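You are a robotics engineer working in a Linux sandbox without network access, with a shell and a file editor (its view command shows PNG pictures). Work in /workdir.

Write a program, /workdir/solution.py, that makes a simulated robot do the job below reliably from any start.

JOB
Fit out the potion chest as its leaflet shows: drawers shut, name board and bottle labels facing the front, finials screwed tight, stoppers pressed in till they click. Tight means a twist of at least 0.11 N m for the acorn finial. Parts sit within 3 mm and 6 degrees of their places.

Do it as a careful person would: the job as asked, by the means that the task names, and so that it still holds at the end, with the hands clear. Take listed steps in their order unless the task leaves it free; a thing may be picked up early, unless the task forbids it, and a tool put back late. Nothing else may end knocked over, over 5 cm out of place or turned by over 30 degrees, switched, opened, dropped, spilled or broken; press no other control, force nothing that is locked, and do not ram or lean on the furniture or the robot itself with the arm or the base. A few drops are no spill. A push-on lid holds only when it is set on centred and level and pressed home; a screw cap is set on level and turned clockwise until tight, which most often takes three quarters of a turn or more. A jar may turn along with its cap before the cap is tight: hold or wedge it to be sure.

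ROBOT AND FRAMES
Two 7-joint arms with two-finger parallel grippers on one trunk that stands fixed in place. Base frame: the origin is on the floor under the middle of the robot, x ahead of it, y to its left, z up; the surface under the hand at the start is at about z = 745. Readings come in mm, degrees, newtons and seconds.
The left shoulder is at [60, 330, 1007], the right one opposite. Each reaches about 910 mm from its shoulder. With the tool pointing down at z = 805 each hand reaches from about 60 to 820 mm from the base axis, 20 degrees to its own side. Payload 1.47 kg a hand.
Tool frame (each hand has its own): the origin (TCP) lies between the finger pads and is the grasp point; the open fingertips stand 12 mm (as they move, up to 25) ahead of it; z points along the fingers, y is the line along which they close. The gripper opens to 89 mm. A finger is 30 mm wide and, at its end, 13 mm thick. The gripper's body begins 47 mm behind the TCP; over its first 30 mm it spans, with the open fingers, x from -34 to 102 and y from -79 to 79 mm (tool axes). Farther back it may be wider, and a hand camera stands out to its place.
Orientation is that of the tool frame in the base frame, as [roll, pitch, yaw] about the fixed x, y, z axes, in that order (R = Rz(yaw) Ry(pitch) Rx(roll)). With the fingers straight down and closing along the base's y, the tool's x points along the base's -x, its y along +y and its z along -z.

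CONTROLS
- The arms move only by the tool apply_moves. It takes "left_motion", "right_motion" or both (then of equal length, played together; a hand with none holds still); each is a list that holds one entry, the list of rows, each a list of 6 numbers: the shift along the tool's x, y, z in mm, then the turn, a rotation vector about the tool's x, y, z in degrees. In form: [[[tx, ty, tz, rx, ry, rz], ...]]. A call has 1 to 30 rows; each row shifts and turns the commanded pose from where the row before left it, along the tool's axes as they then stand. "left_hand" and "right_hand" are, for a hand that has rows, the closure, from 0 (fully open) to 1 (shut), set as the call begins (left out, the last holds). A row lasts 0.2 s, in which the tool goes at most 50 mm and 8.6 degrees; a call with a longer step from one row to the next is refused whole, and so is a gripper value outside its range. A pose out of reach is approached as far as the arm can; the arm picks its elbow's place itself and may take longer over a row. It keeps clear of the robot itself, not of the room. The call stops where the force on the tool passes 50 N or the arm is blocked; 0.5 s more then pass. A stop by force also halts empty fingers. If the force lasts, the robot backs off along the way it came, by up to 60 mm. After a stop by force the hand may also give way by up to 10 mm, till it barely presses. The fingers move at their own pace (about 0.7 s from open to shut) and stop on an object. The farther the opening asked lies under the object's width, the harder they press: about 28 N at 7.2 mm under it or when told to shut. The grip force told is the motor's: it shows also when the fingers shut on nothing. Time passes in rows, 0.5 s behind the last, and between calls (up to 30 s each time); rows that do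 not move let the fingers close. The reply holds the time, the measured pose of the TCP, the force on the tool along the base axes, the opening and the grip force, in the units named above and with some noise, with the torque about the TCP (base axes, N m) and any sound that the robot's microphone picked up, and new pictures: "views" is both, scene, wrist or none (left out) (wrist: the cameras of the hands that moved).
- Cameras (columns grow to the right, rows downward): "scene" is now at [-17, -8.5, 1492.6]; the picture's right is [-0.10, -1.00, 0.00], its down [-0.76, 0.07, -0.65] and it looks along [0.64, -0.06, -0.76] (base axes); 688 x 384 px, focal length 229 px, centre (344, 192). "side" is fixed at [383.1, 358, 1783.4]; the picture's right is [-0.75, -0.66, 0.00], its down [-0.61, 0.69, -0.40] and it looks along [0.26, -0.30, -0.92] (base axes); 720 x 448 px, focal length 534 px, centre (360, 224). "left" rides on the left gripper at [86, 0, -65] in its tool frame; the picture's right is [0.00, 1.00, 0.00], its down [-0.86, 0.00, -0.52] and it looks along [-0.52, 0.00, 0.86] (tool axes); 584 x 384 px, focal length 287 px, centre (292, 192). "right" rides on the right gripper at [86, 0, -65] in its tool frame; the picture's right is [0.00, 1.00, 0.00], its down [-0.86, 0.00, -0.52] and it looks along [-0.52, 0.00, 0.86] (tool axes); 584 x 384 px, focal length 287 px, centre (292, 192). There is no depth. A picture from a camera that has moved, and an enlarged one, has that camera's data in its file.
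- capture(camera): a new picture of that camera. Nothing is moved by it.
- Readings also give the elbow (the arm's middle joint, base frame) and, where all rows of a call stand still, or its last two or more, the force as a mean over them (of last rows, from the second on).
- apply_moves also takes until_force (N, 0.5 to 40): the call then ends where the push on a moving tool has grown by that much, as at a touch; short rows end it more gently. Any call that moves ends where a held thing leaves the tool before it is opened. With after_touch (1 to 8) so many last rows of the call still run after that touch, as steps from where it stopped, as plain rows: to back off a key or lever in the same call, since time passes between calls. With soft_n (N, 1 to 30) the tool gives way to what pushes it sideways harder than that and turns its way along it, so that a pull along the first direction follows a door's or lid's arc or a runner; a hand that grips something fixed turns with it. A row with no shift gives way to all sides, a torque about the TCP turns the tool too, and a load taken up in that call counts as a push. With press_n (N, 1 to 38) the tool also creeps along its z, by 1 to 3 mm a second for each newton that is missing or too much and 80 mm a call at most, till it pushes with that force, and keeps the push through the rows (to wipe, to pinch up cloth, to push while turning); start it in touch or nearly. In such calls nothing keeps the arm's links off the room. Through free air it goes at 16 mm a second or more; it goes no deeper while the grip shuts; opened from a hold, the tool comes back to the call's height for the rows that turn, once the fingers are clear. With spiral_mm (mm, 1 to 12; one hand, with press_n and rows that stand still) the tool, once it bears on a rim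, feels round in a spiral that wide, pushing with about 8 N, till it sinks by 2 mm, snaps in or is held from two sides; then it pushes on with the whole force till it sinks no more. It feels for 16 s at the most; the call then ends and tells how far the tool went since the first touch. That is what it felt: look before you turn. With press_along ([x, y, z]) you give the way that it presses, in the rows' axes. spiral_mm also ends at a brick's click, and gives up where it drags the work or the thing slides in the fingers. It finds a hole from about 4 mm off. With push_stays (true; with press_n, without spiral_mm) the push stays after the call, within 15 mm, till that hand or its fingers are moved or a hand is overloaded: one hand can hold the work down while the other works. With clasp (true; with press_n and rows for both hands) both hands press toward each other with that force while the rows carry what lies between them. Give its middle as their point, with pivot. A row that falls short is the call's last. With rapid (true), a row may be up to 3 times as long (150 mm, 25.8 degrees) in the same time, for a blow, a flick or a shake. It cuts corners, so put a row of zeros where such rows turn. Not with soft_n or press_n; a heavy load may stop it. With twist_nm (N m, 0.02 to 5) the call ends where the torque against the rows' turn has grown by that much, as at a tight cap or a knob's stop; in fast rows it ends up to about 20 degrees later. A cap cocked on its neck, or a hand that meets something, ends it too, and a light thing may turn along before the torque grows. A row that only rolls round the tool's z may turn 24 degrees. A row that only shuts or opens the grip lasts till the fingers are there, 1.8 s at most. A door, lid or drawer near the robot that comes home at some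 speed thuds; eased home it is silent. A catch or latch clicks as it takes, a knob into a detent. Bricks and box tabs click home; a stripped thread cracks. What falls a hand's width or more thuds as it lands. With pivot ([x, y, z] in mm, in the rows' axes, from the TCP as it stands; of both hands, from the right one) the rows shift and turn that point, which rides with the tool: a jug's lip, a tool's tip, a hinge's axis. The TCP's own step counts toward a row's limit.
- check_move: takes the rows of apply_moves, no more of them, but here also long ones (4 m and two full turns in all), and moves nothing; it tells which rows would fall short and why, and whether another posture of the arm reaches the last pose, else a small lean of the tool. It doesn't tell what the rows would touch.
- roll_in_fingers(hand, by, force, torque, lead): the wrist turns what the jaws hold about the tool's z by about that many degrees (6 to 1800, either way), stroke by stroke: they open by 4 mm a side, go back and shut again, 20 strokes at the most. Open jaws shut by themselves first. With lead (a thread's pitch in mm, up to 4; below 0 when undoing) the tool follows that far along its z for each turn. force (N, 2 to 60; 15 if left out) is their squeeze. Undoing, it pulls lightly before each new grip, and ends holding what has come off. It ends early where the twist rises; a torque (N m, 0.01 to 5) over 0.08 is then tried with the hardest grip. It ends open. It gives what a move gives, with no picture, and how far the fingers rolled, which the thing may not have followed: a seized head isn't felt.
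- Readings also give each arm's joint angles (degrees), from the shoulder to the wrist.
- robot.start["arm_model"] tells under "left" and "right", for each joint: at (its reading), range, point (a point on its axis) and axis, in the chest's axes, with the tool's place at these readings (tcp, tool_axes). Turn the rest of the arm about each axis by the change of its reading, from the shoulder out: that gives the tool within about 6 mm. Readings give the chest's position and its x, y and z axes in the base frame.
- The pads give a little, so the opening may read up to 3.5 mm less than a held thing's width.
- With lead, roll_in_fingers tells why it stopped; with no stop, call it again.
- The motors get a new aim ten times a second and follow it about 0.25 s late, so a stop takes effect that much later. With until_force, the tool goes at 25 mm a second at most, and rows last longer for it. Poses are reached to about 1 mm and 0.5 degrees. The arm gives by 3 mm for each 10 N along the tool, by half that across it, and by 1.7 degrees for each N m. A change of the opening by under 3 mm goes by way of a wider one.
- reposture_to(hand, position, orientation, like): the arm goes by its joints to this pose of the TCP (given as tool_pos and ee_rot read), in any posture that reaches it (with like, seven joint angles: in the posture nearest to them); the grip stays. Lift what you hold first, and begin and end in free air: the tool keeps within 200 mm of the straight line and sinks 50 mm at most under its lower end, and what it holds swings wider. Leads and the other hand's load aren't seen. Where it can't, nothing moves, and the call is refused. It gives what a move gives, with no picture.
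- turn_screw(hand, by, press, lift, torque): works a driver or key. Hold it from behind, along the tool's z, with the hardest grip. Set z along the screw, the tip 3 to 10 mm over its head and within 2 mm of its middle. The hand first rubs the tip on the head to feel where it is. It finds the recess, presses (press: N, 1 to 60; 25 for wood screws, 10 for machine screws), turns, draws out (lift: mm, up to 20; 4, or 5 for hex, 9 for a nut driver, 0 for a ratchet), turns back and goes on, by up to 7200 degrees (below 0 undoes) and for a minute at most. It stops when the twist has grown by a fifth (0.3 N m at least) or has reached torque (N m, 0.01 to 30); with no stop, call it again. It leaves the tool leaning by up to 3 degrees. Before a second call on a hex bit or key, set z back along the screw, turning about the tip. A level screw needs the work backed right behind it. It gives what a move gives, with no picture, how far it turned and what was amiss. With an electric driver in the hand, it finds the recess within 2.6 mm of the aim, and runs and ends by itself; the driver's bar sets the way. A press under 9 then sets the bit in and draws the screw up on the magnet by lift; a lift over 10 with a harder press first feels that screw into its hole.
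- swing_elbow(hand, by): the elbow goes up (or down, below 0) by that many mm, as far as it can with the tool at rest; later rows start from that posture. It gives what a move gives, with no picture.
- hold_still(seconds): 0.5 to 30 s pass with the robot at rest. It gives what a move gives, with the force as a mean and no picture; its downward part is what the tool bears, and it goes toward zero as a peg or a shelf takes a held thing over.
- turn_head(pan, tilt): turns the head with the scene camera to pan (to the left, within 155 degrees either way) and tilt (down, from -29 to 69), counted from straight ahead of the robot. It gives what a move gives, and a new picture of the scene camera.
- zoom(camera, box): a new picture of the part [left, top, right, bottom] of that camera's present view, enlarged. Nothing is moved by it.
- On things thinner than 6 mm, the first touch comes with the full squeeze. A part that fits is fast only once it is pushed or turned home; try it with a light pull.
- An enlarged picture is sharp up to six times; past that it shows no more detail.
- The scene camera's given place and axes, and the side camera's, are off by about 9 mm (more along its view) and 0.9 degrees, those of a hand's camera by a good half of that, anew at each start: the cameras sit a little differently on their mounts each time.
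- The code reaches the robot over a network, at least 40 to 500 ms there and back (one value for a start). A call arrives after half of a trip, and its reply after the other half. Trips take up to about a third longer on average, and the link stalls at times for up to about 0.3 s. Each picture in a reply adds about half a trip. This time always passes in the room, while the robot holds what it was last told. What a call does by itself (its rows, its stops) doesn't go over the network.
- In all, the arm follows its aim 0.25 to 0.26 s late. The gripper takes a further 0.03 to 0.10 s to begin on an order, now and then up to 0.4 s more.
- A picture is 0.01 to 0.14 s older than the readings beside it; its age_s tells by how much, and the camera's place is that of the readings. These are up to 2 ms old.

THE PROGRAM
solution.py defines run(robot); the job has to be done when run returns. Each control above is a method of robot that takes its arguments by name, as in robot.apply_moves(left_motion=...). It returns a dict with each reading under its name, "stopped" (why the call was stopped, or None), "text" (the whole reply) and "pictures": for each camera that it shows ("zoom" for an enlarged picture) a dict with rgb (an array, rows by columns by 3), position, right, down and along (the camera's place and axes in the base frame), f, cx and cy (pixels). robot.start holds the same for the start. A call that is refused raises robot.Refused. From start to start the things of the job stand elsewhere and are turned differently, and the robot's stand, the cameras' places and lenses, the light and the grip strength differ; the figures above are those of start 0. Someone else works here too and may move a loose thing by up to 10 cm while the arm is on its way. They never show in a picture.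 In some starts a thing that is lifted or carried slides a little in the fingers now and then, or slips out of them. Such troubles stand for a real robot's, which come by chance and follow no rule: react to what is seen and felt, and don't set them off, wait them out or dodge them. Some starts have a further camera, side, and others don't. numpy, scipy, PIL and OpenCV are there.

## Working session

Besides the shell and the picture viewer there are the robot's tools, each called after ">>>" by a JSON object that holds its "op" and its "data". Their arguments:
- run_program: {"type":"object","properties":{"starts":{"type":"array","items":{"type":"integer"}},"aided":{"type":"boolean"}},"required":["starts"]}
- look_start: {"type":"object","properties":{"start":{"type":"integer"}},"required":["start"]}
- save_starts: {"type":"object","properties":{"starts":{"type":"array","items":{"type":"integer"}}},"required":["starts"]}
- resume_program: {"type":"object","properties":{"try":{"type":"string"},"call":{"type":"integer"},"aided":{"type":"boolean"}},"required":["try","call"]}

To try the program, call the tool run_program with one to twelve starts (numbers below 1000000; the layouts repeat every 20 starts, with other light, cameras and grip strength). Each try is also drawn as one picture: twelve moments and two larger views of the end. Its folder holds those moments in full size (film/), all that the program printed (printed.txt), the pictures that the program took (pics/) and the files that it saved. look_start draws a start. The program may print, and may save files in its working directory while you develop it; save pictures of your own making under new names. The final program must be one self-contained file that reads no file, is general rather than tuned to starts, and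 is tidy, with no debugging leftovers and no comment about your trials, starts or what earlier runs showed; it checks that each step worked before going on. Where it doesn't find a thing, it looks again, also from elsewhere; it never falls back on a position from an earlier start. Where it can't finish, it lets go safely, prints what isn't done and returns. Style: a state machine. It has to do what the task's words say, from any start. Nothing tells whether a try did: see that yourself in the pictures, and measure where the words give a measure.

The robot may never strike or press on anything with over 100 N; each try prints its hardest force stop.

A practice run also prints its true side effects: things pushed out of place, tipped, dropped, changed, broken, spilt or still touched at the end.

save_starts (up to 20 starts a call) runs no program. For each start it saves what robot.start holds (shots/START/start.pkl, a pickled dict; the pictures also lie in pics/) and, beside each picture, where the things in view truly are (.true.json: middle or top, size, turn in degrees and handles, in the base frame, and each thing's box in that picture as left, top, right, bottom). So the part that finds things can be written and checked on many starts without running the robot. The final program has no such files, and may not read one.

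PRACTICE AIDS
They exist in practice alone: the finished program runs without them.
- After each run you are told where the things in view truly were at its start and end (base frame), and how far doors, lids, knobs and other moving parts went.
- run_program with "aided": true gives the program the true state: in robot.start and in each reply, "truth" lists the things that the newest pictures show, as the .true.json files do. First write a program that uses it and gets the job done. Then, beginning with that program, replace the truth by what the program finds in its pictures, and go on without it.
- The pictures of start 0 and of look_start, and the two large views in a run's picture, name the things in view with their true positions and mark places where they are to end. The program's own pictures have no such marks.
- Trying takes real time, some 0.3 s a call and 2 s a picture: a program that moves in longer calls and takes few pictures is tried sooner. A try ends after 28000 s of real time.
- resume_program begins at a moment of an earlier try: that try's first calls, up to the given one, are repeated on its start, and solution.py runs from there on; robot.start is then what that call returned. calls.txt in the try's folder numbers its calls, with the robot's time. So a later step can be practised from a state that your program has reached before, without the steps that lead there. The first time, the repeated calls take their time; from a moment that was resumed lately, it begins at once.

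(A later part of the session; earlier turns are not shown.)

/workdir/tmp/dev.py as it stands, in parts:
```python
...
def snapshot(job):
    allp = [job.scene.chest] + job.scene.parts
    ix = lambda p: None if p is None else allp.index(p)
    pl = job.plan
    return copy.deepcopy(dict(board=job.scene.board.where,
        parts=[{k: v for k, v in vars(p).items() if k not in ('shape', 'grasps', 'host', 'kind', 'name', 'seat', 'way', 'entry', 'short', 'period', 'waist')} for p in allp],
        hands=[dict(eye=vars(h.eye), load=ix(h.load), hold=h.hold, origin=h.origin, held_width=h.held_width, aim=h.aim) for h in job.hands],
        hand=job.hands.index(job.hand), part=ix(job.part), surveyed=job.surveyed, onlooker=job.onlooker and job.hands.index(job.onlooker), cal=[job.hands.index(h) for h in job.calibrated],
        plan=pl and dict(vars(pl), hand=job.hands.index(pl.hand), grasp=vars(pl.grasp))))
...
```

>>> {"op": "run_program", "data": {"starts": [100,107,109,119,110,102,106,118,111,114,115,112], "aided": true}}

```text
start 100: the program crashed; ended at 1488 s after 517 calls; force stops 0; side effects: none; picture: runs/033_start100/film.png
truly, at the start (base frame, mm): potion chest middle [683.0, -133.0, 854.0], turned -87.0 degrees; pink chest drawer middle [469.0, 152.0, 773.0], turned -87.0 degrees; cream chest drawer middle [473.0, 57.0, 773.0], turned -87.0 degrees; blue chest drawer middle [464.0, 247.0, 773.0], turned -87.0 degrees; potions name board middle [701.0, 158.0, 783.0], turned -87.0 degrees; purple potion bottle middle [600.0, 183.0, 789.0], turned -62.0 degrees; teal potion bottle middle [628.0, 115.0, 789.0], turned -117.0 degrees; orange potion bottle middle [621.0, 254.0, 789.0], turned -102.0 degrees; red potion bottle middle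 [567.0, 88.0, 789.0], turned 34.0 degrees; acorn finial middle [609.0, 40.0, 770.0], turned 110.0 degrees; acorn finial middle [677.0, 37.0, 770.0], turned 93.0 degrees; cork stopper middle [441.0, -55.0, 770.0], turned 93.0 degrees; cork stopper middle [444.0, -115.0, 770.0], turned 93.0 degrees; cork stopper middle [447.0, -175.0, 770.0], turned 93.0 degrees; cork stopper middle [450.0, -235.0, 770.0], turned 93.0 degrees; folded green t-shirt middle [557.0, 455.0, 776.0], turned -89.0 degrees
truly, at the end (base frame, mm): potion chest middle [585.0, -137.0, 854.0], turned -89.0 degrees; pink chest drawer middle [575.0, -71.0, 789.0], turned -89.0 degrees; cream chest drawer middle [577.0, -136.0, 789.0], turned -89.0 degrees; blue chest drawer middle [578.0, -203.0, 789.0], turned -89.0 degrees; potions name board middle [623.0, -136.0, 931.0], turned -89.0 degrees; purple potion bottle middle [569.0, -62.0, 853.0], turned -88.0 degrees; teal potion bottle middle [570.0, -112.0, 853.0], turned -89.0 degrees; orange potion bottle middle [571.0, -162.0, 853.0], turned -90.0 degrees; red potion bottle middle [573.0, -212.0, 853.0], turned -88.0 degrees; acorn finial middle [621.0, -38.0, 961.0], turned 39.0 degrees; acorn finial middle [625.0, -233.0, 961.0], turned 51.0 degrees; cork stopper middle [573.0, -212.0, 892.0], turned -138.0 degrees; cork stopper middle [570.0, -112.0, 892.0], turned -156.0 degrees; cork stopper middle [569.0, -62.0, 892.0], turned -117.0 degrees; cork stopper middle [571.0, -162.0, 892.0], turned -136.0 degrees; sign letter a middle [437.0, 647.0, 751.0], turned -70.0 degrees
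the chest is fitted out
Traceback (most recent call last):
  File "solution.py", line 2194, in run
    pickle.dump((rec.start, rec.log), open('log.pkl', 'wb')); pickle.dump(STATES, open('states.pkl', 'wb'))
                                                              ~~~~~~~~~~~^^^^^^^^^^^^^^^^^^^^^^^^^^^^^^^^^^
_pickle.PicklingError: Can't pickle <class '<run_path>.Grasp'>: import of module '<run_path>' failed

start 107: the program crashed; ended at 1320 s after 523 calls; force stops 0; side effects: none; picture: runs/033_start107/film.png
truly, at the start (base frame, mm): potion chest middle [571.0, -238.0, 854.0], turned 163.0 degrees; pink chest drawer middle [378.0, 42.0, 773.0], turned -92.0 degrees; cream chest drawer middle [376.0, -67.0, 773.0], turned 104.0 degrees; blue chest drawer middle [394.0, 123.0, 773.0], turned -76.0 degrees; potions name board middle [611.0, 29.0, 783.0], turned -92.0 degrees; purple potion bottle middle [512.0, 63.0, 789.0], turned -67.0 degrees; teal potion bottle middle [534.0, -8.0, 789.0], turned -122.0 degrees; orange potion bottle middle [539.0, 132.0, 789.0], turned -107.0 degrees; red potion bottle middle [469.0, -16.0, 789.0], turned -72.0 degrees; acorn finial middle [511.0, -79.0, 770.0], turned 126.0 degrees; acorn finial middle [576.0, -90.0, 770.0], turned 88.0 degrees; cork stopper middle [333.0, -161.0, 770.0], turned 88.0 degrees; cork stopper middle [331.0, -221.0, 770.0], turned 88.0 degrees; cork stopper middle [329.0, -281.0, 770.0], turned 88.0 degrees; cork stopper middle [327.0, -341.0, 770.0], turned 88.0 degrees; chest project board middle [470.0, -116.0, 755.0], turned -92.0 degrees
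truly, at the end (base frame, mm): potion chest middle [541.0, -260.0, 854.0], turned -107.0 degrees; pink chest drawer middle [553.0, -194.0, 789.0], turned -107.0 degrees; cream chest drawer middle [533.0, -258.0, 789.0], turned -107.0 degrees; blue chest drawer middle [514.0, -320.0, 789.0], turned -107.0 degrees; potions name board middle [578.0, -271.0, 931.0], turned -107.0 degrees; purple potion bottle middle [550.0, -183.0, 853.0], turned -107.0 degrees; teal potion bottle middle [535.0, -232.0, 853.0], turned -108.0 degrees; orange potion bottle middle [520.0, -279.0, 853.0], turned -107.0 degrees; red potion bottle middle [506.0, -327.0, 853.0], turned -107.0 degrees; acorn finial middle [606.0, -178.0, 961.0], turned 79.0 degrees; acorn finial middle [549.0, -364.0, 961.0], turned -11.0 degrees; cork stopper middle [535.0, -232.0, 892.0], turned -150.0 degrees; cork stopper middle [520.0, -279.0, 892.0], turned -141.0 degrees; cork stopper middle [550.0, -183.0, 892.0], turned -121.0 degrees; cork stopper middle [506.0, -327.0, 892.0], turned -146.0 degrees; sign letter a middle [337.0, 547.0, 751.0], turned -70.0 degrees
screw: the left finial does not tighten
the chest is fitted out
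Traceback (most recent call last):
  File "solution.py", line 2194, in run
    pickle.dump((rec.start, rec.log), open('log.pkl', 'wb')); pickle.dump(STATES, open('states.pkl', 'wb'))
                                                              ~~~~~~~~~~~^^^^^^^^^^^^^^^^^^^^^^^^^^^^^^^^^^
_pickle.PicklingError: Can't pickle <class '<run_path>.Grasp'>: import of module '<run_path>' failed

start 109: the program crashed; ended at 1534 s after 562 calls; force stops 0; side effects: none; picture: runs/033_start109/film.png
truly, at the start (base frame, mm): potion chest middle [568.0, -196.0, 854.0], turned -88.0 degrees; pink chest drawer middle [359.0, 93.0, 773.0], turned -88.0 degrees; cream chest drawer middle [362.0, -2.0, 773.0], turned -88.0 degrees; blue chest drawer middle [357.0, 188.0, 773.0], turned -88.0 degrees; potions name board middle [592.0, 95.0, 783.0], turned -88.0 degrees; purple potion bottle middle [491.0, 122.0, 789.0], turned -63.0 degrees; teal potion bottle middle [518.0, 53.0, 789.0], turned -118.0 degrees; orange potion bottle middle [514.0, 193.0, 789.0], turned -103.0 degrees; red potion bottle middle [451.0, 60.0, 789.0], turned 119.0 degrees; acorn finial middle [503.0, -42.0, 770.0], turned -163.0 degrees; acorn finial middle [565.0, -26.0, 770.0], turned 92.0 degrees; cork stopper middle [328.0, -113.0, 770.0], turned 92.0 degrees; cork stopper middle [329.0, -173.0, 770.0], turned 92.0 degrees; cork stopper middle [331.0, -233.0, 770.0], turned 92.0 degrees; cork stopper middle [332.0, -293.0, 770.0], turned 92.0 degrees; chest project board middle [461.0, -59.0, 755.0], turned -88.0 degrees
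truly, at the end (base frame, mm): potion chest middle [573.0, -195.0, 854.0], turned -88.0 degrees; pink chest drawer middle [562.0, -129.0, 789.0], turned -88.0 degrees; cream chest drawer middle [564.0, -195.0, 789.0], turned -88.0 degrees; blue chest drawer middle [566.0, -261.0, 789.0], turned -88.0 degrees; potions name board middle [610.0, -194.0, 931.0], turned -88.0 degrees; purple potion bottle middle [556.0, -120.0, 853.0], turned -91.0 degrees; teal potion bottle middle [557.0, -170.0, 853.0], turned -89.0 degrees; orange potion bottle middle [559.0, -220.0, 853.0], turned -88.0 degrees; red potion bottle middle [560.0, -270.0, 853.0], turned -89.0 degrees; acorn finial middle [608.0, -96.0, 961.0], turned 131.0 degrees; acorn finial middle [613.0, -291.0, 961.0], turned -30.0 degrees; cork stopper middle [557.0, -170.0, 892.0], turned -139.0 degrees; cork stopper middle [559.0, -220.0, 892.0], turned -126.0 degrees; cork stopper middle [556.0, -120.0, 892.0], turned -111.0 degrees; cork stopper middle [560.0, -270.0, 892.0], turned -111.0 degrees; purple t-shirt middle [481.0, -538.0, 783.0]
screw: the left finial does not tighten
screw: the right finial does not tighten
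check: the teal bottle does not sit in its place
the chest is fitted out
Traceback (most recent call last):
  File "solution.py", line 2194, in run
    pickle.dump((rec.start, rec.log), open('log.pkl', 'wb')); pickle.dump(STATES, open('states.pkl', 'wb'))
                                                              ~~~~~~~~~~~^^^^^^^^^^^^^^^^^^^^^^^^^^^^^^^^^^
_pickle.PicklingError: Can't pickle <class '<run_path>.Grasp'>: import of module '<run_path>' failed

start 119: the program crashed; ended at 2042 s after 761 calls; force stops 0; side effects: none; picture: runs/033_start119/film.png
truly, at the start (base frame, mm): potion chest middle [522.0, -202.0, 854.0], turned -89.0 degrees; pink chest drawer middle [315.0, 88.0, 773.0], turned -89.0 degrees; cream chest drawer middle [317.0, -7.0, 773.0], turned -89.0 degrees; blue chest drawer middle [334.0, 191.0, 773.0], turned 4.0 degrees; potions name board middle [547.0, 88.0, 783.0], turned -89.0 degrees; purple potion bottle middle [447.0, 116.0, 789.0], turned -64.0 degrees; teal potion bottle middle [473.0, 47.0, 789.0], turned -119.0 degrees; orange potion bottle middle [478.0, 194.0, 789.0], turned 165.0 degrees; red potion bottle middle [409.0, 35.0, 789.0], turned -69.0 degrees; acorn finial middle [445.0, -34.0, 770.0], turned 91.0 degrees; acorn finial middle [524.0, -42.0, 770.0], turned -89.0 degrees; cork stopper middle [282.0, -118.0, 770.0], turned 91.0 degrees; cork stopper middle [283.0, -178.0, 770.0], turned 91.0 degrees; cork stopper middle [285.0, -238.0, 770.0], turned 91.0 degrees; cork stopper middle [286.0, -298.0, 770.0], turned 91.0 degrees; chest project board middle [416.0, -65.0, 755.0], turned -89.0 degrees
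truly, at the end (base frame, mm): potion chest middle [502.0, -216.0, 854.0], turned -91.0 degrees; pink chest drawer middle [494.0, -150.0, 789.0], turned -91.0 degrees; cream chest drawer middle [494.0, -216.0, 789.0], turned -91.0 degrees; blue chest drawer middle [493.0, -282.0, 789.0], turned -91.0 degrees; potions name board middle [541.0, -217.0, 931.0], turned -91.0 degrees; purple potion bottle middle [489.0, -141.0, 853.0], turned -91.0 degrees; teal potion bottle middle [488.0, -190.0, 853.0], turned -91.0 degrees; orange potion bottle middle [487.0, -241.0, 853.0], turned -91.0 degrees; red potion bottle middle [487.0, -290.0, 853.0], turned -91.0 degrees; acorn finial middle [542.0, -119.0, 961.0], turned 64.0 degrees; acorn finial middle [539.0, -314.0, 961.0], turned 13.0 degrees; cork stopper middle [488.0, -190.0, 892.0], turned -63.0 degrees; cork stopper middle [489.0, -141.0, 892.0], turned 20.0 degrees; cork stopper middle [285.0, -238.0, 770.0], turned 91.0 degrees; cork stopper middle [286.0, -298.0, 770.0], turned 91.0 degrees; purple t-shirt middle [431.0, -538.0, 783.0]
screw: the right finial does not tighten
align: the teal bottle's stopper slipped out of the fingers
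grasp: the teal bottle's stopper is not between the fingers
grasp: the teal bottle's stopper is not between the fingers
grasp: the teal bottle's stopper is not between the fingers
grasp: the teal bottle's stopper is not between the fingers
grasp: the teal bottle's stopper is not between the fingers
there is no way to fit the teal bottle's stopper
not done: teal bottle's stopper, orange bottle's stopper, red bottle's stopper
Traceback (most recent call last):
  File "solution.py", line 2194, in run
    pickle.dump((rec.start, rec.log), open('log.pkl', 'wb')); pickle.dump(STATES, open('states.pkl', 'wb'))
                                                              ~~~~~~~~~~~^^^^^^^^^^^^^^^^^^^^^^^^^^^^^^^^^^
_pickle.PicklingError: Can't pickle <class '<run_path>.Grasp'>: import of module '<run_path>' failed

start 110: the program crashed; ended at 1579 s after 609 calls; force stops 0; side effects: none; picture: runs/033_start110/film.png
truly, at the start (base frame, mm): potion chest middle [675.0, -92.0, 854.0], turned -92.0 degrees; pink chest drawer middle [482.0, 208.0, 773.0], turned -92.0 degrees; cream chest drawer middle [480.0, 113.0, 773.0], turned -92.0 degrees; blue chest drawer middle [485.0, 303.0, 773.0], turned -92.0 degrees; potions name board middle [715.0, 197.0, 783.0], turned -92.0 degrees; purple potion bottle middle [616.0, 229.0, 789.0], turned -67.0 degrees; teal potion bottle middle [639.0, 159.0, 789.0], turned -122.0 degrees; orange potion bottle middle [656.0, 311.0, 789.0], turned -57.0 degrees; red potion bottle middle [573.0, 150.0, 789.0], turned -72.0 degrees; acorn finial middle [607.0, 80.0, 770.0], turned 88.0 degrees; acorn finial middle [681.0, 77.0, 770.0], turned 88.0 degrees; cork stopper middle [439.0, 4.0, 770.0], turned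 88.0 degrees; cork stopper middle [438.0, -56.0, 770.0], turned 88.0 degrees; cork stopper middle [436.0, -116.0, 770.0], turned 88.0 degrees; cork stopper middle [434.0, -176.0, 770.0], turned 88.0 degrees; chest project board middle [576.0, 50.0, 755.0], turned -92.0 degrees
truly, at the end (base frame, mm): potion chest middle [589.0, -108.0, 854.0], turned -94.0 degrees; pink chest drawer middle [584.0, -42.0, 789.0], turned -94.0 degrees; cream chest drawer middle [580.0, -107.0, 789.0], turned -94.0 degrees; blue chest drawer middle [576.0, -174.0, 789.0], turned -94.0 degrees; potions name board middle [627.0, -110.0, 931.0], turned -94.0 degrees; purple potion bottle middle [580.0, -33.0, 853.0], turned -94.0 degrees; teal potion bottle middle [577.0, -82.0, 853.0], turned -94.0 degrees; orange potion bottle middle [573.0, -132.0, 853.0], turned -97.0 degrees; red potion bottle middle [570.0, -183.0, 853.0], turned -96.0 degrees; acorn finial middle [634.0, -14.0, 961.0], turned 71.0 degrees; acorn finial middle [620.0, -208.0, 961.0], turned 149.0 degrees; cork stopper middle [573.0, -132.0, 892.0], turned -140.0 degrees; cork stopper middle [570.0, -183.0, 892.0], turned -139.0 degrees; cork stopper middle [577.0, -82.0, 892.0], turned -132.0 degrees; cork stopper middle [580.0, -33.0, 892.0], turned -125.0 degrees; folded green t-shirt middle [557.0, 505.0, 776.0], turned -89.0 degrees
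drag: the chest is not where it was
drag: the chest is not where it was
approach: the name board is not where it was
the chest is fitted out
Traceback (most recent call last):
  File "solution.py", line 2194, in run
    pickle.dump((rec.start, rec.log), open('log.pkl', 'wb')); pickle.dump(STATES, open('states.pkl', 'wb'))
                                                              ~~~~~~~~~~~^^^^^^^^^^^^^^^^^^^^^^^^^^^^^^^^^^
_pickle.PicklingError: Can't pickle <class '<run_path>.Grasp'>: import of module '<run_path>' failed

start 102: the program crashed; ended at 1356 s after 513 calls; force stops 0; side effects: none; picture: runs/033_start102/film.png
truly, at the start (base frame, mm): potion chest middle [517.0, -213.0, 854.0], turned 116.0 degrees; pink chest drawer middle [302.0, 90.0, 773.0], turned -90.0 degrees; cream chest drawer middle [302.0, -5.0, 773.0], turned -90.0 degrees; blue chest drawer middle [302.0, 185.0, 773.0], turned -90.0 degrees; potions name board middle [534.0, 86.0, 783.0], turned -90.0 degrees; purple potion bottle middle [442.0, 123.0, 789.0], turned -15.0 degrees; teal potion bottle middle [459.0, 45.0, 789.0], turned -120.0 degrees; orange potion bottle middle [459.0, 185.0, 789.0], turned -105.0 degrees; red potion bottle middle [394.0, 35.0, 789.0], turned -70.0 degrees; acorn finial middle [429.0, -35.0, 770.0], turned 90.0 degrees; acorn finial middle [504.0, -34.0, 770.0], turned 90.0 degrees; cork stopper middle [264.0, -115.0, 770.0], turned 90.0 degrees; cork stopper middle [264.0, -175.0, 770.0], turned 90.0 degrees; cork stopper middle [264.0, -235.0, 770.0], turned 90.0 degrees; cork stopper middle [264.0, -295.0, 770.0], turned 90.0 degrees; chest project board middle [399.0, -65.0, 755.0], turned -90.0 degrees
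truly, at the end (base frame, mm): potion chest middle [505.0, -203.0, 854.0], turned -91.0 degrees; pink chest drawer middle [497.0, -137.0, 789.0], turned -90.0 degrees; cream chest drawer middle [496.0, -203.0, 789.0], turned -91.0 degrees; blue chest drawer middle [496.0, -269.0, 789.0], turned -91.0 degrees; potions name board middle [543.0, -204.0, 931.0], turned -91.0 degrees; purple potion bottle middle [491.0, -129.0, 853.0], turned -91.0 degrees; teal potion bottle middle [491.0, -178.0, 853.0], turned -90.0 degrees; orange potion bottle middle [490.0, -228.0, 853.0], turned -91.0 degrees; red potion bottle middle [489.0, -278.0, 853.0], turned -90.0 degrees; acorn finial middle [544.0, -106.0, 961.0], turned 44.0 degrees; acorn finial middle [542.0, -301.0, 961.0], turned -43.0 degrees; cork stopper middle [490.0, -228.0, 892.0], turned -174.0 degrees; cork stopper middle [489.0, -278.0, 892.0], turned -162.0 degrees; cork stopper middle [491.0, -129.0, 892.0], turned 2.0 degrees; cork stopper middle [491.0, -178.0, 892.0], turned 21.0 degrees; purple t-shirt middle [431.0, -538.0, 783.0]
screw: the left finial does not tighten
the chest is fitted out
Traceback (most recent call last):
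  File "solution.py", line 2194, in run
    pickle.dump((rec.start, rec.log), open('log.pkl', 'wb')); pickle.dump(STATES, open('states.pkl', 'wb'))
                                                              ~~~~~~~~~~~^^^^^^^^^^^^^^^^^^^^^^^^^^^^^^^^^^
_pickle.PicklingError: Can't pickle <class '<run_path>.Grasp'>: import of module '<run_path>' failed

start 106: the program crashed; ended at 1333 s after 513 calls; force stops 0; side effects: none; picture: runs/033_start106/film.png
truly, at the start (base frame, mm): potion chest middle [580.0, -139.0, 854.0], turned 5.0 degrees; pink chest drawer middle [369.0, 165.0, 773.0], turned -90.0 degrees; cream chest drawer middle [369.0, 70.0, 773.0], turned -90.0 degrees; blue chest drawer middle [369.0, 260.0, 773.0], turned -90.0 degrees; potions name board middle [602.0, 160.0, 783.0], turned -90.0 degrees; purple potion bottle middle [495.0, 175.0, 789.0], turned 68.0 degrees; teal potion bottle middle [527.0, 120.0, 789.0], turned -120.0 degrees; orange potion bottle middle [527.0, 260.0, 789.0], turned -105.0 degrees; red potion bottle middle [462.0, 110.0, 789.0], turned -70.0 degrees; acorn finial middle [497.0, 40.0, 770.0], turned 90.0 degrees; acorn finial middle [560.0, 35.0, 770.0], turned -4.0 degrees; cork stopper middle [332.0, -40.0, 770.0], turned 90.0 degrees; cork stopper middle [332.0, -100.0, 770.0], turned 90.0 degrees; cork stopper middle [332.0, -160.0, 770.0], turned 90.0 degrees; cork stopper middle [332.0, -220.0, 770.0], turned 90.0 degrees; chest project board middle [467.0, 10.0, 755.0], turned -90.0 degrees
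truly, at the end (base frame, mm): potion chest middle [572.0, -129.0, 854.0], turned -89.0 degrees; pink chest drawer middle [562.0, -63.0, 789.0], turned -88.0 degrees; cream chest drawer middle [563.0, -129.0, 789.0], turned -89.0 degrees; blue chest drawer middle [564.0, -196.0, 789.0], turned -89.0 degrees; potions name board middle [610.0, -129.0, 931.0], turned -89.0 degrees; purple potion bottle middle [556.0, -55.0, 853.0], turned -89.0 degrees; teal potion bottle middle [558.0, -105.0, 853.0], turned -89.0 degrees; orange potion bottle middle [558.0, -154.0, 853.0], turned -91.0 degrees; red potion bottle middle [559.0, -204.0, 853.0], turned -90.0 degrees; acorn finial middle [608.0, -31.0, 961.0], turned 72.0 degrees; acorn finial middle [611.0, -226.0, 961.0], turned -105.0 degrees; cork stopper middle [559.0, -204.0, 892.0], turned -138.0 degrees; cork stopper middle [556.0, -55.0, 892.0], turned -7.0 degrees; cork stopper middle [558.0, -105.0, 892.0], turned -125.0 degrees; cork stopper middle [558.0, -154.0, 892.0], turned -135.0 degrees; folded green t-shirt middle [457.0, 455.0, 776.0], turned -89.0 degrees
the chest is fitted out
Traceback (most recent call last):
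  File "solution.py", line 2194, in run
    pickle.dump((rec.start, rec.log), open('log.pkl', 'wb')); pickle.dump(STATES, open('states.pkl', 'wb'))
                                                              ~~~~~~~~~~~^^^^^^^^^^^^^^^^^^^^^^^^^^^^^^^^^^
_pickle.PicklingError: Can't pickle <class '<run_path>.Grasp'>: import of module '<run_path>' failed

start 118: the program crashed; ended at 1377 s after 516 calls; force stops 0; side effects: none; picture: runs/033_start118/film.png
truly, at the start (base frame, mm): potion chest middle [622.0, -79.0, 854.0], turned 161.0 degrees; pink chest drawer middle [429.0, 199.0, 773.0], turned -91.0 degrees; cream chest drawer middle [428.0, 104.0, 773.0], turned -91.0 degrees; blue chest drawer middle [429.0, 294.0, 773.0], turned -91.0 degrees; potions name board middle [661.0, 192.0, 783.0], turned -91.0 degrees; purple potion bottle middle [561.0, 223.0, 789.0], turned -66.0 degrees; teal potion bottle middle [586.0, 153.0, 789.0], turned -121.0 degrees; orange potion bottle middle [587.0, 293.0, 789.0], turned -106.0 degrees; red potion bottle middle [521.0, 143.0, 789.0], turned -71.0 degrees; acorn finial middle [575.0, 57.0, 770.0], turned -147.0 degrees; acorn finial middle [644.0, 62.0, 770.0], turned 86.0 degrees; cork stopper middle [389.0, -6.0, 770.0], turned 89.0 degrees; cork stopper middle [389.0, -66.0, 770.0], turned 89.0 degrees; cork stopper middle [388.0, -126.0, 770.0], turned 89.0 degrees; cork stopper middle [387.0, -186.0, 770.0], turned 89.0 degrees; chest project board middle [525.0, 43.0, 755.0], turned -91.0 degrees
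truly, at the end (base frame, mm): potion chest middle [583.0, -117.0, 854.0], turned -92.0 degrees; pink chest drawer middle [576.0, -51.0, 789.0], turned -92.0 degrees; cream chest drawer middle [574.0, -117.0, 789.0], turned -92.0 degrees; blue chest drawer middle [572.0, -183.0, 789.0], turned -92.0 degrees; potions name board middle [621.0, -119.0, 931.0], turned -92.0 degrees; purple potion bottle middle [570.0, -42.0, 853.0], turned -93.0 degrees; teal potion bottle middle [569.0, -92.0, 853.0], turned -92.0 degrees; orange potion bottle middle [568.0, -141.0, 853.0], turned -92.0 degrees; red potion bottle middle [566.0, -191.0, 853.0], turned -93.0 degrees; acorn finial middle [624.0, -21.0, 961.0], turned 143.0 degrees; acorn finial middle [617.0, -216.0, 961.0], turned -8.0 degrees; cork stopper middle [566.0, -191.0, 892.0], turned -171.0 degrees; cork stopper middle [568.0, -141.0, 892.0], turned -177.0 degrees; cork stopper middle [570.0, -42.0, 892.0], turned -145.0 degrees; cork stopper middle [569.0, -92.0, 892.0], turned -135.0 degrees; folded green t-shirt middle [507.0, 505.0, 776.0], turned -89.0 degrees
screw: the left finial does not tighten
the chest is fitted out
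Traceback (most recent call last):
  File "solution.py", line 2194, in run
    pickle.dump((rec.start, rec.log), open('log.pkl', 'wb')); pickle.dump(STATES, open('states.pkl', 'wb'))
                                                              ~~~~~~~~~~~^^^^^^^^^^^^^^^^^^^^^^^^^^^^^^^^^^
_pickle.PicklingError: Can't pickle <class '<run_path>.Grasp'>: import of module '<run_path>' failed

start 111: the program crashed; ended at 530 s after 224 calls; force stops 0; side effects: none; picture: runs/033_start111/film.png
truly, at the start (base frame, mm): potion chest middle [518.0, -237.0, 854.0], turned -90.0 degrees; pink chest drawer middle [315.0, 57.0, 773.0], turned -90.0 degrees; cream chest drawer middle [316.0, -38.0, 773.0], turned -90.0 degrees; blue chest drawer middle [337.0, 167.0, 773.0], turned 131.0 degrees; potions name board middle [548.0, 54.0, 783.0], turned -90.0 degrees; purple potion bottle middle [448.0, 83.0, 789.0], turned -65.0 degrees; teal potion bottle middle [473.0, 13.0, 789.0], turned -120.0 degrees; orange potion bottle middle [487.0, 156.0, 789.0], turned 94.0 degrees; red potion bottle middle [408.0, 2.0, 789.0], turned -70.0 degrees; acorn finial middle [444.0, -67.0, 770.0], turned 90.0 degrees; acorn finial middle [507.0, -60.0, 770.0], turned -160.0 degrees; cork stopper middle [279.0, -149.0, 770.0], turned 90.0 degrees; cork stopper middle [280.0, -209.0, 770.0], turned 90.0 degrees; cork stopper middle [280.0, -269.0, 770.0], turned 90.0 degrees; cork stopper middle [281.0, -329.0, 770.0], turned 90.0 degrees; chest project board middle [414.0, -97.0, 755.0], turned -90.0 degrees
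truly, at the end (base frame, mm): potion chest middle [519.0, -237.0, 854.0], turned -90.0 degrees; pink chest drawer middle [510.0, -171.0, 789.0], turned -90.0 degrees; cream chest drawer middle [368.0, -191.0, 773.0], turned -150.0 degrees; blue chest drawer middle [337.0, 167.0, 773.0], turned 131.0 degrees; potions name board middle [548.0, 54.0, 783.0], turned -90.0 degrees; purple potion bottle middle [448.0, 83.0, 789.0], turned -65.0 degrees; teal potion bottle middle [473.0, 13.0, 789.0], turned -120.0 degrees; orange potion bottle middle [487.0, 156.0, 789.0], turned 94.0 degrees; red potion bottle middle [408.0, 2.0, 789.0], turned -70.0 degrees; acorn finial middle [444.0, -67.0, 770.0], turned 90.0 degrees; acorn finial middle [507.0, -60.0, 770.0], turned -160.0 degrees; cork stopper middle [279.0, -149.0, 770.0], turned 90.0 degrees; cork stopper middle [280.0, -209.0, 770.0], turned 90.0 degrees; cork stopper middle [280.0, -269.0, 770.0], turned 90.0 degrees; cork stopper middle [281.0, -329.0, 770.0], turned 90.0 degrees; purple t-shirt middle [431.0, -588.0, 783.0]
it in the fingers as it did
align: the cream drawer does not sit in the fingers as it did
align: the cream drawer does not sit in the fingers as it did
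set_down: the cream drawer does not sit in the fingers as it did
align: the cream drawer does not sit in the fingers as it did
align: the cream drawer does not sit in the fingers as it did
set_down: the cream drawer does not sit in the fingers as it did
align: the cream drawer does not sit in the fingers as it did
align: the cream drawer does not sit in the fingers as it did
set_down: the cream drawer does not sit in the fingers as it did
align: the cream drawer does not sit in the fingers as it did
align: the cream drawer does not sit in the fingers as it did
set_down: the cream drawer does not sit in the fingers as it did
align: the cream drawer does not sit in the fingers as it did
align: the cream drawer does not sit in the fingers as it did
set_down: the cream drawer does not sit in the fingers as it did
align: the cream drawer does not sit in the fingers as it did
align: the cream drawer does not sit in the fingers as it did
set_down: the cream drawer does not sit in the fingers as it did
align: the cream drawer does not sit in the fingers as it did
align: the cream drawer does not sit in the fingers as it did
set_down: the cream drawer does not sit in the fingers as it did
align: the cream drawer does not sit in the fingers as it did
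align: the cream drawer does not sit in the fingers as it did
set_down: the cream drawer does not sit in the fingers as it did
align: the cream drawer does not sit in the fingers as it did
give_up: the cream drawer does not sit in the fingers as it did
not done: cream drawer, blue drawer, name board, left finial, right finial, purple bottle, teal bottle, orange bottle, red bottle, purple bottle's stopper, teal bottle's stopper, orange bottle's stopper, red bottle's stopper
Traceback (most recent call last):
  File "solution.py", line 2194, in run
    pickle.dump((rec.start, rec.log), open('log.pkl', 'wb')); pickle.dump(STATES, open('states.pkl', 'wb'))
                                                              ~~~~~~~~~~~^^^^^^^^^^^^^^^^^^^^^^^^^^^^^^^^^^
_pickle.PicklingError: Can't pickle <class '<run_path>.Grasp'>: import of module '<run_path>' failed

start 114: the program crashed; ended at 1391 s after 470 calls; force stops 0; side effects: none; picture: runs/033_start114/film.png
truly, at the start (base frame, mm): potion chest middle [520.0, -230.0, 854.0], turned -90.0 degrees; pink chest drawer middle [320.0, 65.0, 773.0], turned -90.0 degrees; cream chest drawer middle [335.0, -34.0, 773.0], turned 157.0 degrees; blue chest drawer middle [320.0, 160.0, 773.0], turned -90.0 degrees; potions name board middle [552.0, 60.0, 783.0], turned -90.0 degrees; purple potion bottle middle [445.0, 93.0, 789.0], turned 165.0 degrees; teal potion bottle middle [477.0, 20.0, 789.0], turned -120.0 degrees; orange potion bottle middle [477.0, 160.0, 789.0], turned -105.0 degrees; red potion bottle middle [422.0, -1.0, 789.0], turned 19.0 degrees; acorn finial middle [447.0, -60.0, 770.0], turned 90.0 degrees; acorn finial middle [513.0, -44.0, 770.0], turned 131.0 degrees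; cork stopper middle [282.0, -140.0, 770.0], turned 90.0 degrees; cork stopper middle [282.0, -200.0, 770.0], turned 90.0 degrees; cork stopper middle [282.0, -260.0, 770.0], turned 90.0 degrees; cork stopper middle [282.0, -320.0, 770.0], turned 90.0 degrees; purple t-shirt middle [431.0, -588.0, 783.0]
truly, at the end (base frame, mm): potion chest middle [526.0, -229.0, 854.0], turned -91.0 degrees; pink chest drawer middle [518.0, -163.0, 789.0], turned -91.0 degrees; cream chest drawer middle [517.0, -230.0, 789.0], turned -91.0 degrees; blue chest drawer middle [517.0, -296.0, 789.0], turned -91.0 degrees; potions name board middle [564.0, -229.0, 931.0], turned -91.0 degrees; purple potion bottle middle [512.0, -154.0, 853.0], turned -90.0 degrees; teal potion bottle middle [512.0, -205.0, 853.0], turned -91.0 degrees; orange potion bottle middle [511.0, -254.0, 853.0], turned -89.0 degrees; red potion bottle middle [511.0, -304.0, 853.0], turned -91.0 degrees; acorn finial middle [565.0, -132.0, 961.0], turned 43.0 degrees; acorn finial middle [563.0, -327.0, 961.0], turned 49.0 degrees; cork stopper middle [511.0, -254.0, 892.0], turned -141.0 degrees; cork stopper middle [512.0, -205.0, 892.0], turned -126.0 degrees; cork stopper middle [512.0, -154.0, 892.0], turned -112.0 degrees; cork stopper middle [511.0, -304.0, 892.0], turned -143.0 degrees; purple t-shirt middle [431.0, -588.0, 783.0]
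the chest is fitted out
Traceback (most recent call last):
  File "solution.py", line 2194, in run
    pickle.dump((rec.start, rec.log), open('log.pkl', 'wb')); pickle.dump(STATES, open('states.pkl', 'wb'))
                                                              ~~~~~~~~~~~^^^^^^^^^^^^^^^^^^^^^^^^^^^^^^^^^^
_pickle.PicklingError: Can't pickle <class '<run_path>.Grasp'>: import of module '<run_path>' failed

start 115: the program crashed; ended at 1413 s after 513 calls; force stops 0; side effects: none; picture: runs/033_start115/film.png
truly, at the start (base frame, mm): potion chest middle [621.0, -204.0, 854.0], turned -91.0 degrees; pink chest drawer middle [425.0, 94.0, 773.0], turned -91.0 degrees; cream chest drawer middle [424.0, -1.0, 773.0], turned -91.0 degrees; blue chest drawer middle [454.0, 205.0, 773.0], turned 176.0 degrees; potions name board middle [658.0, 85.0, 783.0], turned -91.0 degrees; purple potion bottle middle [558.0, 117.0, 789.0], turned -66.0 degrees; teal potion bottle middle [582.0, 47.0, 789.0], turned -121.0 degrees; orange potion bottle middle [584.0, 187.0, 789.0], turned -106.0 degrees; red potion bottle middle [517.0, 38.0, 789.0], turned -71.0 degrees; acorn finial middle [551.0, -33.0, 770.0], turned 89.0 degrees; acorn finial middle [626.0, -34.0, 770.0], turned 89.0 degrees; cork stopper middle [384.0, -110.0, 770.0], turned 89.0 degrees; cork stopper middle [383.0, -170.0, 770.0], turned 89.0 degrees; cork stopper middle [382.0, -230.0, 770.0], turned 89.0 degrees; cork stopper middle [381.0, -290.0, 770.0], turned 89.0 degrees; folded green t-shirt middle [507.0, 406.0, 776.0], turned -89.0 degrees
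truly, at the end (base frame, mm): potion chest middle [623.0, -204.0, 854.0], turned -91.0 degrees; pink chest drawer middle [616.0, -138.0, 789.0], turned -91.0 degrees; cream chest drawer middle [615.0, -204.0, 789.0], turned -91.0 degrees; blue chest drawer middle [613.0, -270.0, 789.0], turned -91.0 degrees; potions name board middle [661.0, -204.0, 931.0], turned -91.0 degrees; purple potion bottle middle [610.0, -129.0, 853.0], turned -92.0 degrees; teal potion bottle middle [610.0, -178.0, 853.0], turned -93.0 degrees; orange potion bottle middle [608.0, -228.0, 853.0], turned -92.0 degrees; red potion bottle middle [607.0, -278.0, 853.0], turned -91.0 degrees; acorn finial middle [663.0, -107.0, 961.0], turned 71.0 degrees; acorn finial middle [659.0, -302.0, 961.0], turned -44.0 degrees; cork stopper middle [610.0, -129.0, 892.0], turned -116.0 degrees; cork stopper middle [608.0, -228.0, 892.0], turned -140.0 degrees; cork stopper middle [610.0, -178.0, 892.0], turned -131.0 degrees; cork stopper middle [607.0, -278.0, 892.0], turned -101.0 degrees; sign letter a middle [387.0, 597.0, 751.0], turned -70.0 degrees
screw: the right finial does not tighten
the chest is fitted out
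Traceback (most recent call last):
  File "solution.py", line 2194, in run
    pickle.dump((rec.start, rec.log), open('log.pkl', 'wb')); pickle.dump(STATES, open('states.pkl', 'wb'))
                                                              ~~~~~~~~~~~^^^^^^^^^^^^^^^^^^^^^^^^^^^^^^^^^^
_pickle.PicklingError: Can't pickle <class '<run_path>.Grasp'>: import of module '<run_path>' failed

start 112: the program crashed; ended at 1424 s after 526 calls; force stops 0; side effects: none; picture: runs/033_start112/film.png
truly, at the start (base frame, mm): potion chest middle [613.0, -232.0, 854.0], turned -90.0 degrees; pink chest drawer middle [411.0, 62.0, 773.0], turned -90.0 degrees; cream chest drawer middle [412.0, -33.0, 773.0], turned -90.0 degrees; blue chest drawer middle [411.0, 157.0, 773.0], turned -90.0 degrees; potions name board middle [644.0, 58.0, 783.0], turned -90.0 degrees; purple potion bottle middle [544.0, 88.0, 789.0], turned -65.0 degrees; teal potion bottle middle [584.0, 34.0, 789.0], turned 105.0 degrees; orange potion bottle middle [569.0, 158.0, 789.0], turned -105.0 degrees; red potion bottle middle [504.0, 8.0, 789.0], turned -70.0 degrees; acorn finial middle [540.0, -62.0, 770.0], turned 90.0 degrees; acorn finial middle [624.0, -78.0, 770.0], turned 47.0 degrees; cork stopper middle [375.0, -143.0, 770.0], turned 90.0 degrees; cork stopper middle [375.0, -203.0, 770.0], turned 90.0 degrees; cork stopper middle [375.0, -263.0, 770.0], turned 90.0 degrees; cork stopper middle [376.0, -323.0, 770.0], turned 90.0 degrees; chest project board middle [510.0, -92.0, 755.0], turned -90.0 degrees
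truly, at the end (base frame, mm): potion chest middle [615.0, -246.0, 854.0], turned -90.0 degrees; pink chest drawer middle [606.0, -181.0, 789.0], turned -90.0 degrees; cream chest drawer middle [607.0, -246.0, 789.0], turned -90.0 degrees; blue chest drawer middle [607.0, -312.0, 789.0], turned -90.0 degrees; potions name board middle [653.0, -247.0, 931.0], turned -90.0 degrees; purple potion bottle middle [600.0, -172.0, 853.0], turned -90.0 degrees; teal potion bottle middle [600.0, -222.0, 853.0], turned -91.0 degrees; orange potion bottle middle [601.0, -272.0, 853.0], turned -90.0 degrees; red potion bottle middle [602.0, -322.0, 853.0], turned -90.0 degrees; acorn finial middle [652.0, -149.0, 961.0], turned -64.0 degrees; acorn finial middle [654.0, -344.0, 961.0], turned -110.0 degrees; cork stopper middle [600.0, -172.0, 892.0], turned -94.0 degrees; cork stopper middle [600.0, -222.0, 892.0], turned -125.0 degrees; cork stopper middle [601.0, -272.0, 892.0], turned -120.0 degrees; cork stopper middle [602.0, -322.0, 892.0], turned -107.0 degrees; half moon middle [472.0, 553.0, 751.0], turned -65.0 degrees
the chest is fitted out
Traceback (most recent call last):
  File "solution.py", line 2194, in run
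    pickle.dump((rec.start, rec.log), open('log.pkl', 'wb')); pickle.dump(STATES, open('states.pkl', 'wb'))
                                                              ~~~~~~~~~~~^^^^^^^^^^^^^^^^^^^^^^^^^^^^^^^^^^
_pickle.PicklingError: Can't pickle <class '<run_path>.Grasp'>: import of module '<run_path>' failed
```

```bash
cd /workdir/tmp; sed -i "s/('shape', 'grasps', 'host'/('shape', 'grasps', 'spares', 'host'/" dev.py; for s in 100 107 109 119 110 102 106 118 114 115 112; do echo "-- $s"; grep -E "roll_|does not tighten" ../runs/033_start$s/trace.txt | sed -E "s/.*w ([0-9.]+) J7 ([-0-9.]+)/J7 \2/; s/fingers rolled: //; s/the twist at the wrist//; s/'//g" | grep -v "720.0, strokes: [56]\]" | cut -c1-120; done; cat replay.py
```

```text
-- 100
J7 -0.7  [720.0, strokes: 7]
J7 6.9  [2.0, strokes: 2, stopped:  rose to the torque asked for]
J7 3.2  [692.0, strokes: 7, stopped:  rose to the torque asked for]
J7 7.0  [2.0, strokes: 2, stopped:  rose to the torque asked for]
-- 107
J7 -22.4  [690.0, strokes: 5, stopped: the grip shut on nothing]
   TROUBLE the left finial does not tighten
J7 -47.8  [31.0, strokes: 2, stopped:  rose to the torque asked for]
J7 21.9  [2.0, strokes: 2, stopped:  rose to the torque asked for]
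-- 109
J7 -4.5  [0.0, strokes: 0, stopped: the grip shut on nothing]
   TROUBLE the left finial does not tighten
J7 -30.4  [2.0, strokes: 2, stopped:  rose to the torque asked for]
J7 47.7  [625.0, strokes: 5, stopped: the grip shut on nothing]
   TROUBLE the right finial does not tighten
J7 -0.1  [88.0, strokes: 4, stopped:  rose to the torque asked for]
J7 4.8  [2.0, strokes: 2, stopped:  rose to the torque asked for]
-- 119
J7 4.4  [2.0, strokes: 2, stopped:  rose to the torque asked for]
J7 -30.2  [150.0, strokes: 2, stopped: the grip shut on nothing]
   TROUBLE the right finial does not tighten
J7 9.0  [695.0, strokes: 7, stopped:  rose to the torque asked for]
J7 12.0  [2.0, strokes: 2, stopped:  rose to the torque asked for]
-- 110
J7 2.4  [700.0, strokes: 7, stopped:  rose to the torque asked for]
J7 6.6  [2.0, strokes: 2, stopped:  rose to the torque asked for]
J7 -23.2  [2.0, strokes: 2, stopped:  rose to the torque asked for]
-- 102
J7 -1.0  [701.0, strokes: 7, stopped:  rose to the torque asked for]
J7 3.4  [1.0, strokes: 1, stopped: the grip shut on nothing]
   TROUBLE the left finial does not tighten
J7 -31.4  [2.0, strokes: 2, stopped:  rose to the torque asked for]
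J7 1.1  [693.0, strokes: 7, stopped:  rose to the torque asked for]
J7 4.2  [2.0, strokes: 2, stopped:  rose to the torque asked for]
-- 106
J7 4.6  [2.0, strokes: 2, stopped:  rose to the torque asked for]
J7 9.7  [692.0, strokes: 7, stopped:  rose to the torque asked for]
J7 13.6  [1.0, strokes: 2, stopped:  rose to the torque asked for]
-- 118
J7 6.8  [701.0, strokes: 7, stopped: the grip shut on nothing]
   TROUBLE the left finial does not tighten
J7 0.7  [1.0, strokes: 2, stopped:  rose to the torque asked for]
J7 7.2  [693.0, strokes: 7, stopped:  rose to the torque asked for]
J7 9.1  [1.0, strokes: 2, stopped:  rose to the torque asked for]
-- 114
J7 -4.2  [2.0, strokes: 2, stopped:  rose to the torque asked for]
J7 -5.9  [692.0, strokes: 7, stopped:  rose to the torque asked for]
J7 -2.8  [1.0, strokes: 2, stopped:  rose to the torque asked for]
-- 115
J7 -7.9  [710.0, strokes: 7, stopped:  rose to the torque asked for]
J7 -3.2  [2.0, strokes: 2, stopped:  rose to the torque asked for]
J7 89.4  [291.0, strokes: 3, stopped: the grip shut on nothing]
   TROUBLE the right finial does not tighten
J7 1.8  [404.0, strokes: 5, stopped:  rose to the torque asked for]
J7 3.9  [2.0, strokes: 2, stopped:  rose to the torque asked for]
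-- 112
J7 97.8  [135.0, strokes: 3, stopped:  rose to the torque asked for]
J7 98.7  [1.0, strokes: 2, stopped:  rose to the torque asked for]
J7 -5.4  [689.0, strokes: 7, stopped:  rose to the torque asked for]
J7 -4.0  [2.0, strokes: 2, stopped:  rose to the torque asked for]
"replay(run, index or (state,nth)) -> job restored at that state with a robot that replays the log"
from lib import *
exec(compile(open('/workdir/tmp/dev.py').read(),'dev.py','exec'),globals())
LOG=sys.stdout
class Lazy(dict):
    def __getitem__(s,k): return cv2.imread(dict.__getitem__(s,'file'))[...,::-1].copy() if k=='rgb' else dict.__getitem__(s,k)
class Replay:
    Refused=Refused
    def __init__(s,run):
        s.start,s.log=pickle.load(open(glob.glob(f'/workdir/runs/{run}*/log.pkl')[0],'rb'));s.n=0
        s.dir=glob.glob(f'/workdir/runs/{run}*/')[0];s.files={}
        for side in('left','right','scene','zoom'):
            fs=[f for f in sorted(glob.glob(s.dir+f'pics/*_{side}.png'),key=lambda f:int(os.path.basename(f).split('_')[0])) if '/000_' not in f]
            es=[r['pictures'] for _,_,r in s.log if isinstance(r,dict) and side in r.get('pictures',{})]
            for e,f in zip(es[::-1],fs[::-1]):
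                if e[side]['rgb'] is None: e[side]=Lazy(e[side],file=f)
        s.states=pickle.load(open(glob.glob(f'/workdir/runs/{run}*/states.pkl')[0],'rb'))
    def __getattr__(s,name):
        def call(**kw):
            if s.n>=len(s.log) or s.log[s.n][0]!=name: raise SystemExit(f'diverged at {s.n+1}: {name} {str(kw)[:200]}')
            s.n+=1;r=s.log[s.n-1][2]
            if isinstance(r,str): raise Refused(r)
            return r
        return call
def job_at(run,call,name=None):
    R=Replay(run);job=Job(R);n,st,S=[x for x in R.states if x[0]<=call and name in(None,x[1])][-1];R.n=n
    last=[r for _,_,r in R.log[:n] if not isinstance(r,str) and 'left_tool_pos' in r]
    for h in job.hands: h.read(last[-1] if last else R.start)
    restore(job,S);return job,State[st]
def side_of(entry):
    n,kw,r=entry
    if isinstance(r,str): return None
    return kw['camera'] if n=='capture' else ('left' if 'left_motion' in kw else 'right') if kw.get('views') else None
def view_at(job,call):
    R=job.robot;r=R.log[call-1][2];h=[h for h in job.hands if h.side==side_of(R.log[call-1])][0]
    h.read([r for _,_,r in R.log[:call] if not isinstance(r,str) and 'left_tool_pos' in r][-1]);v=h.view(r);v.truth=r.get('truth');return v
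```

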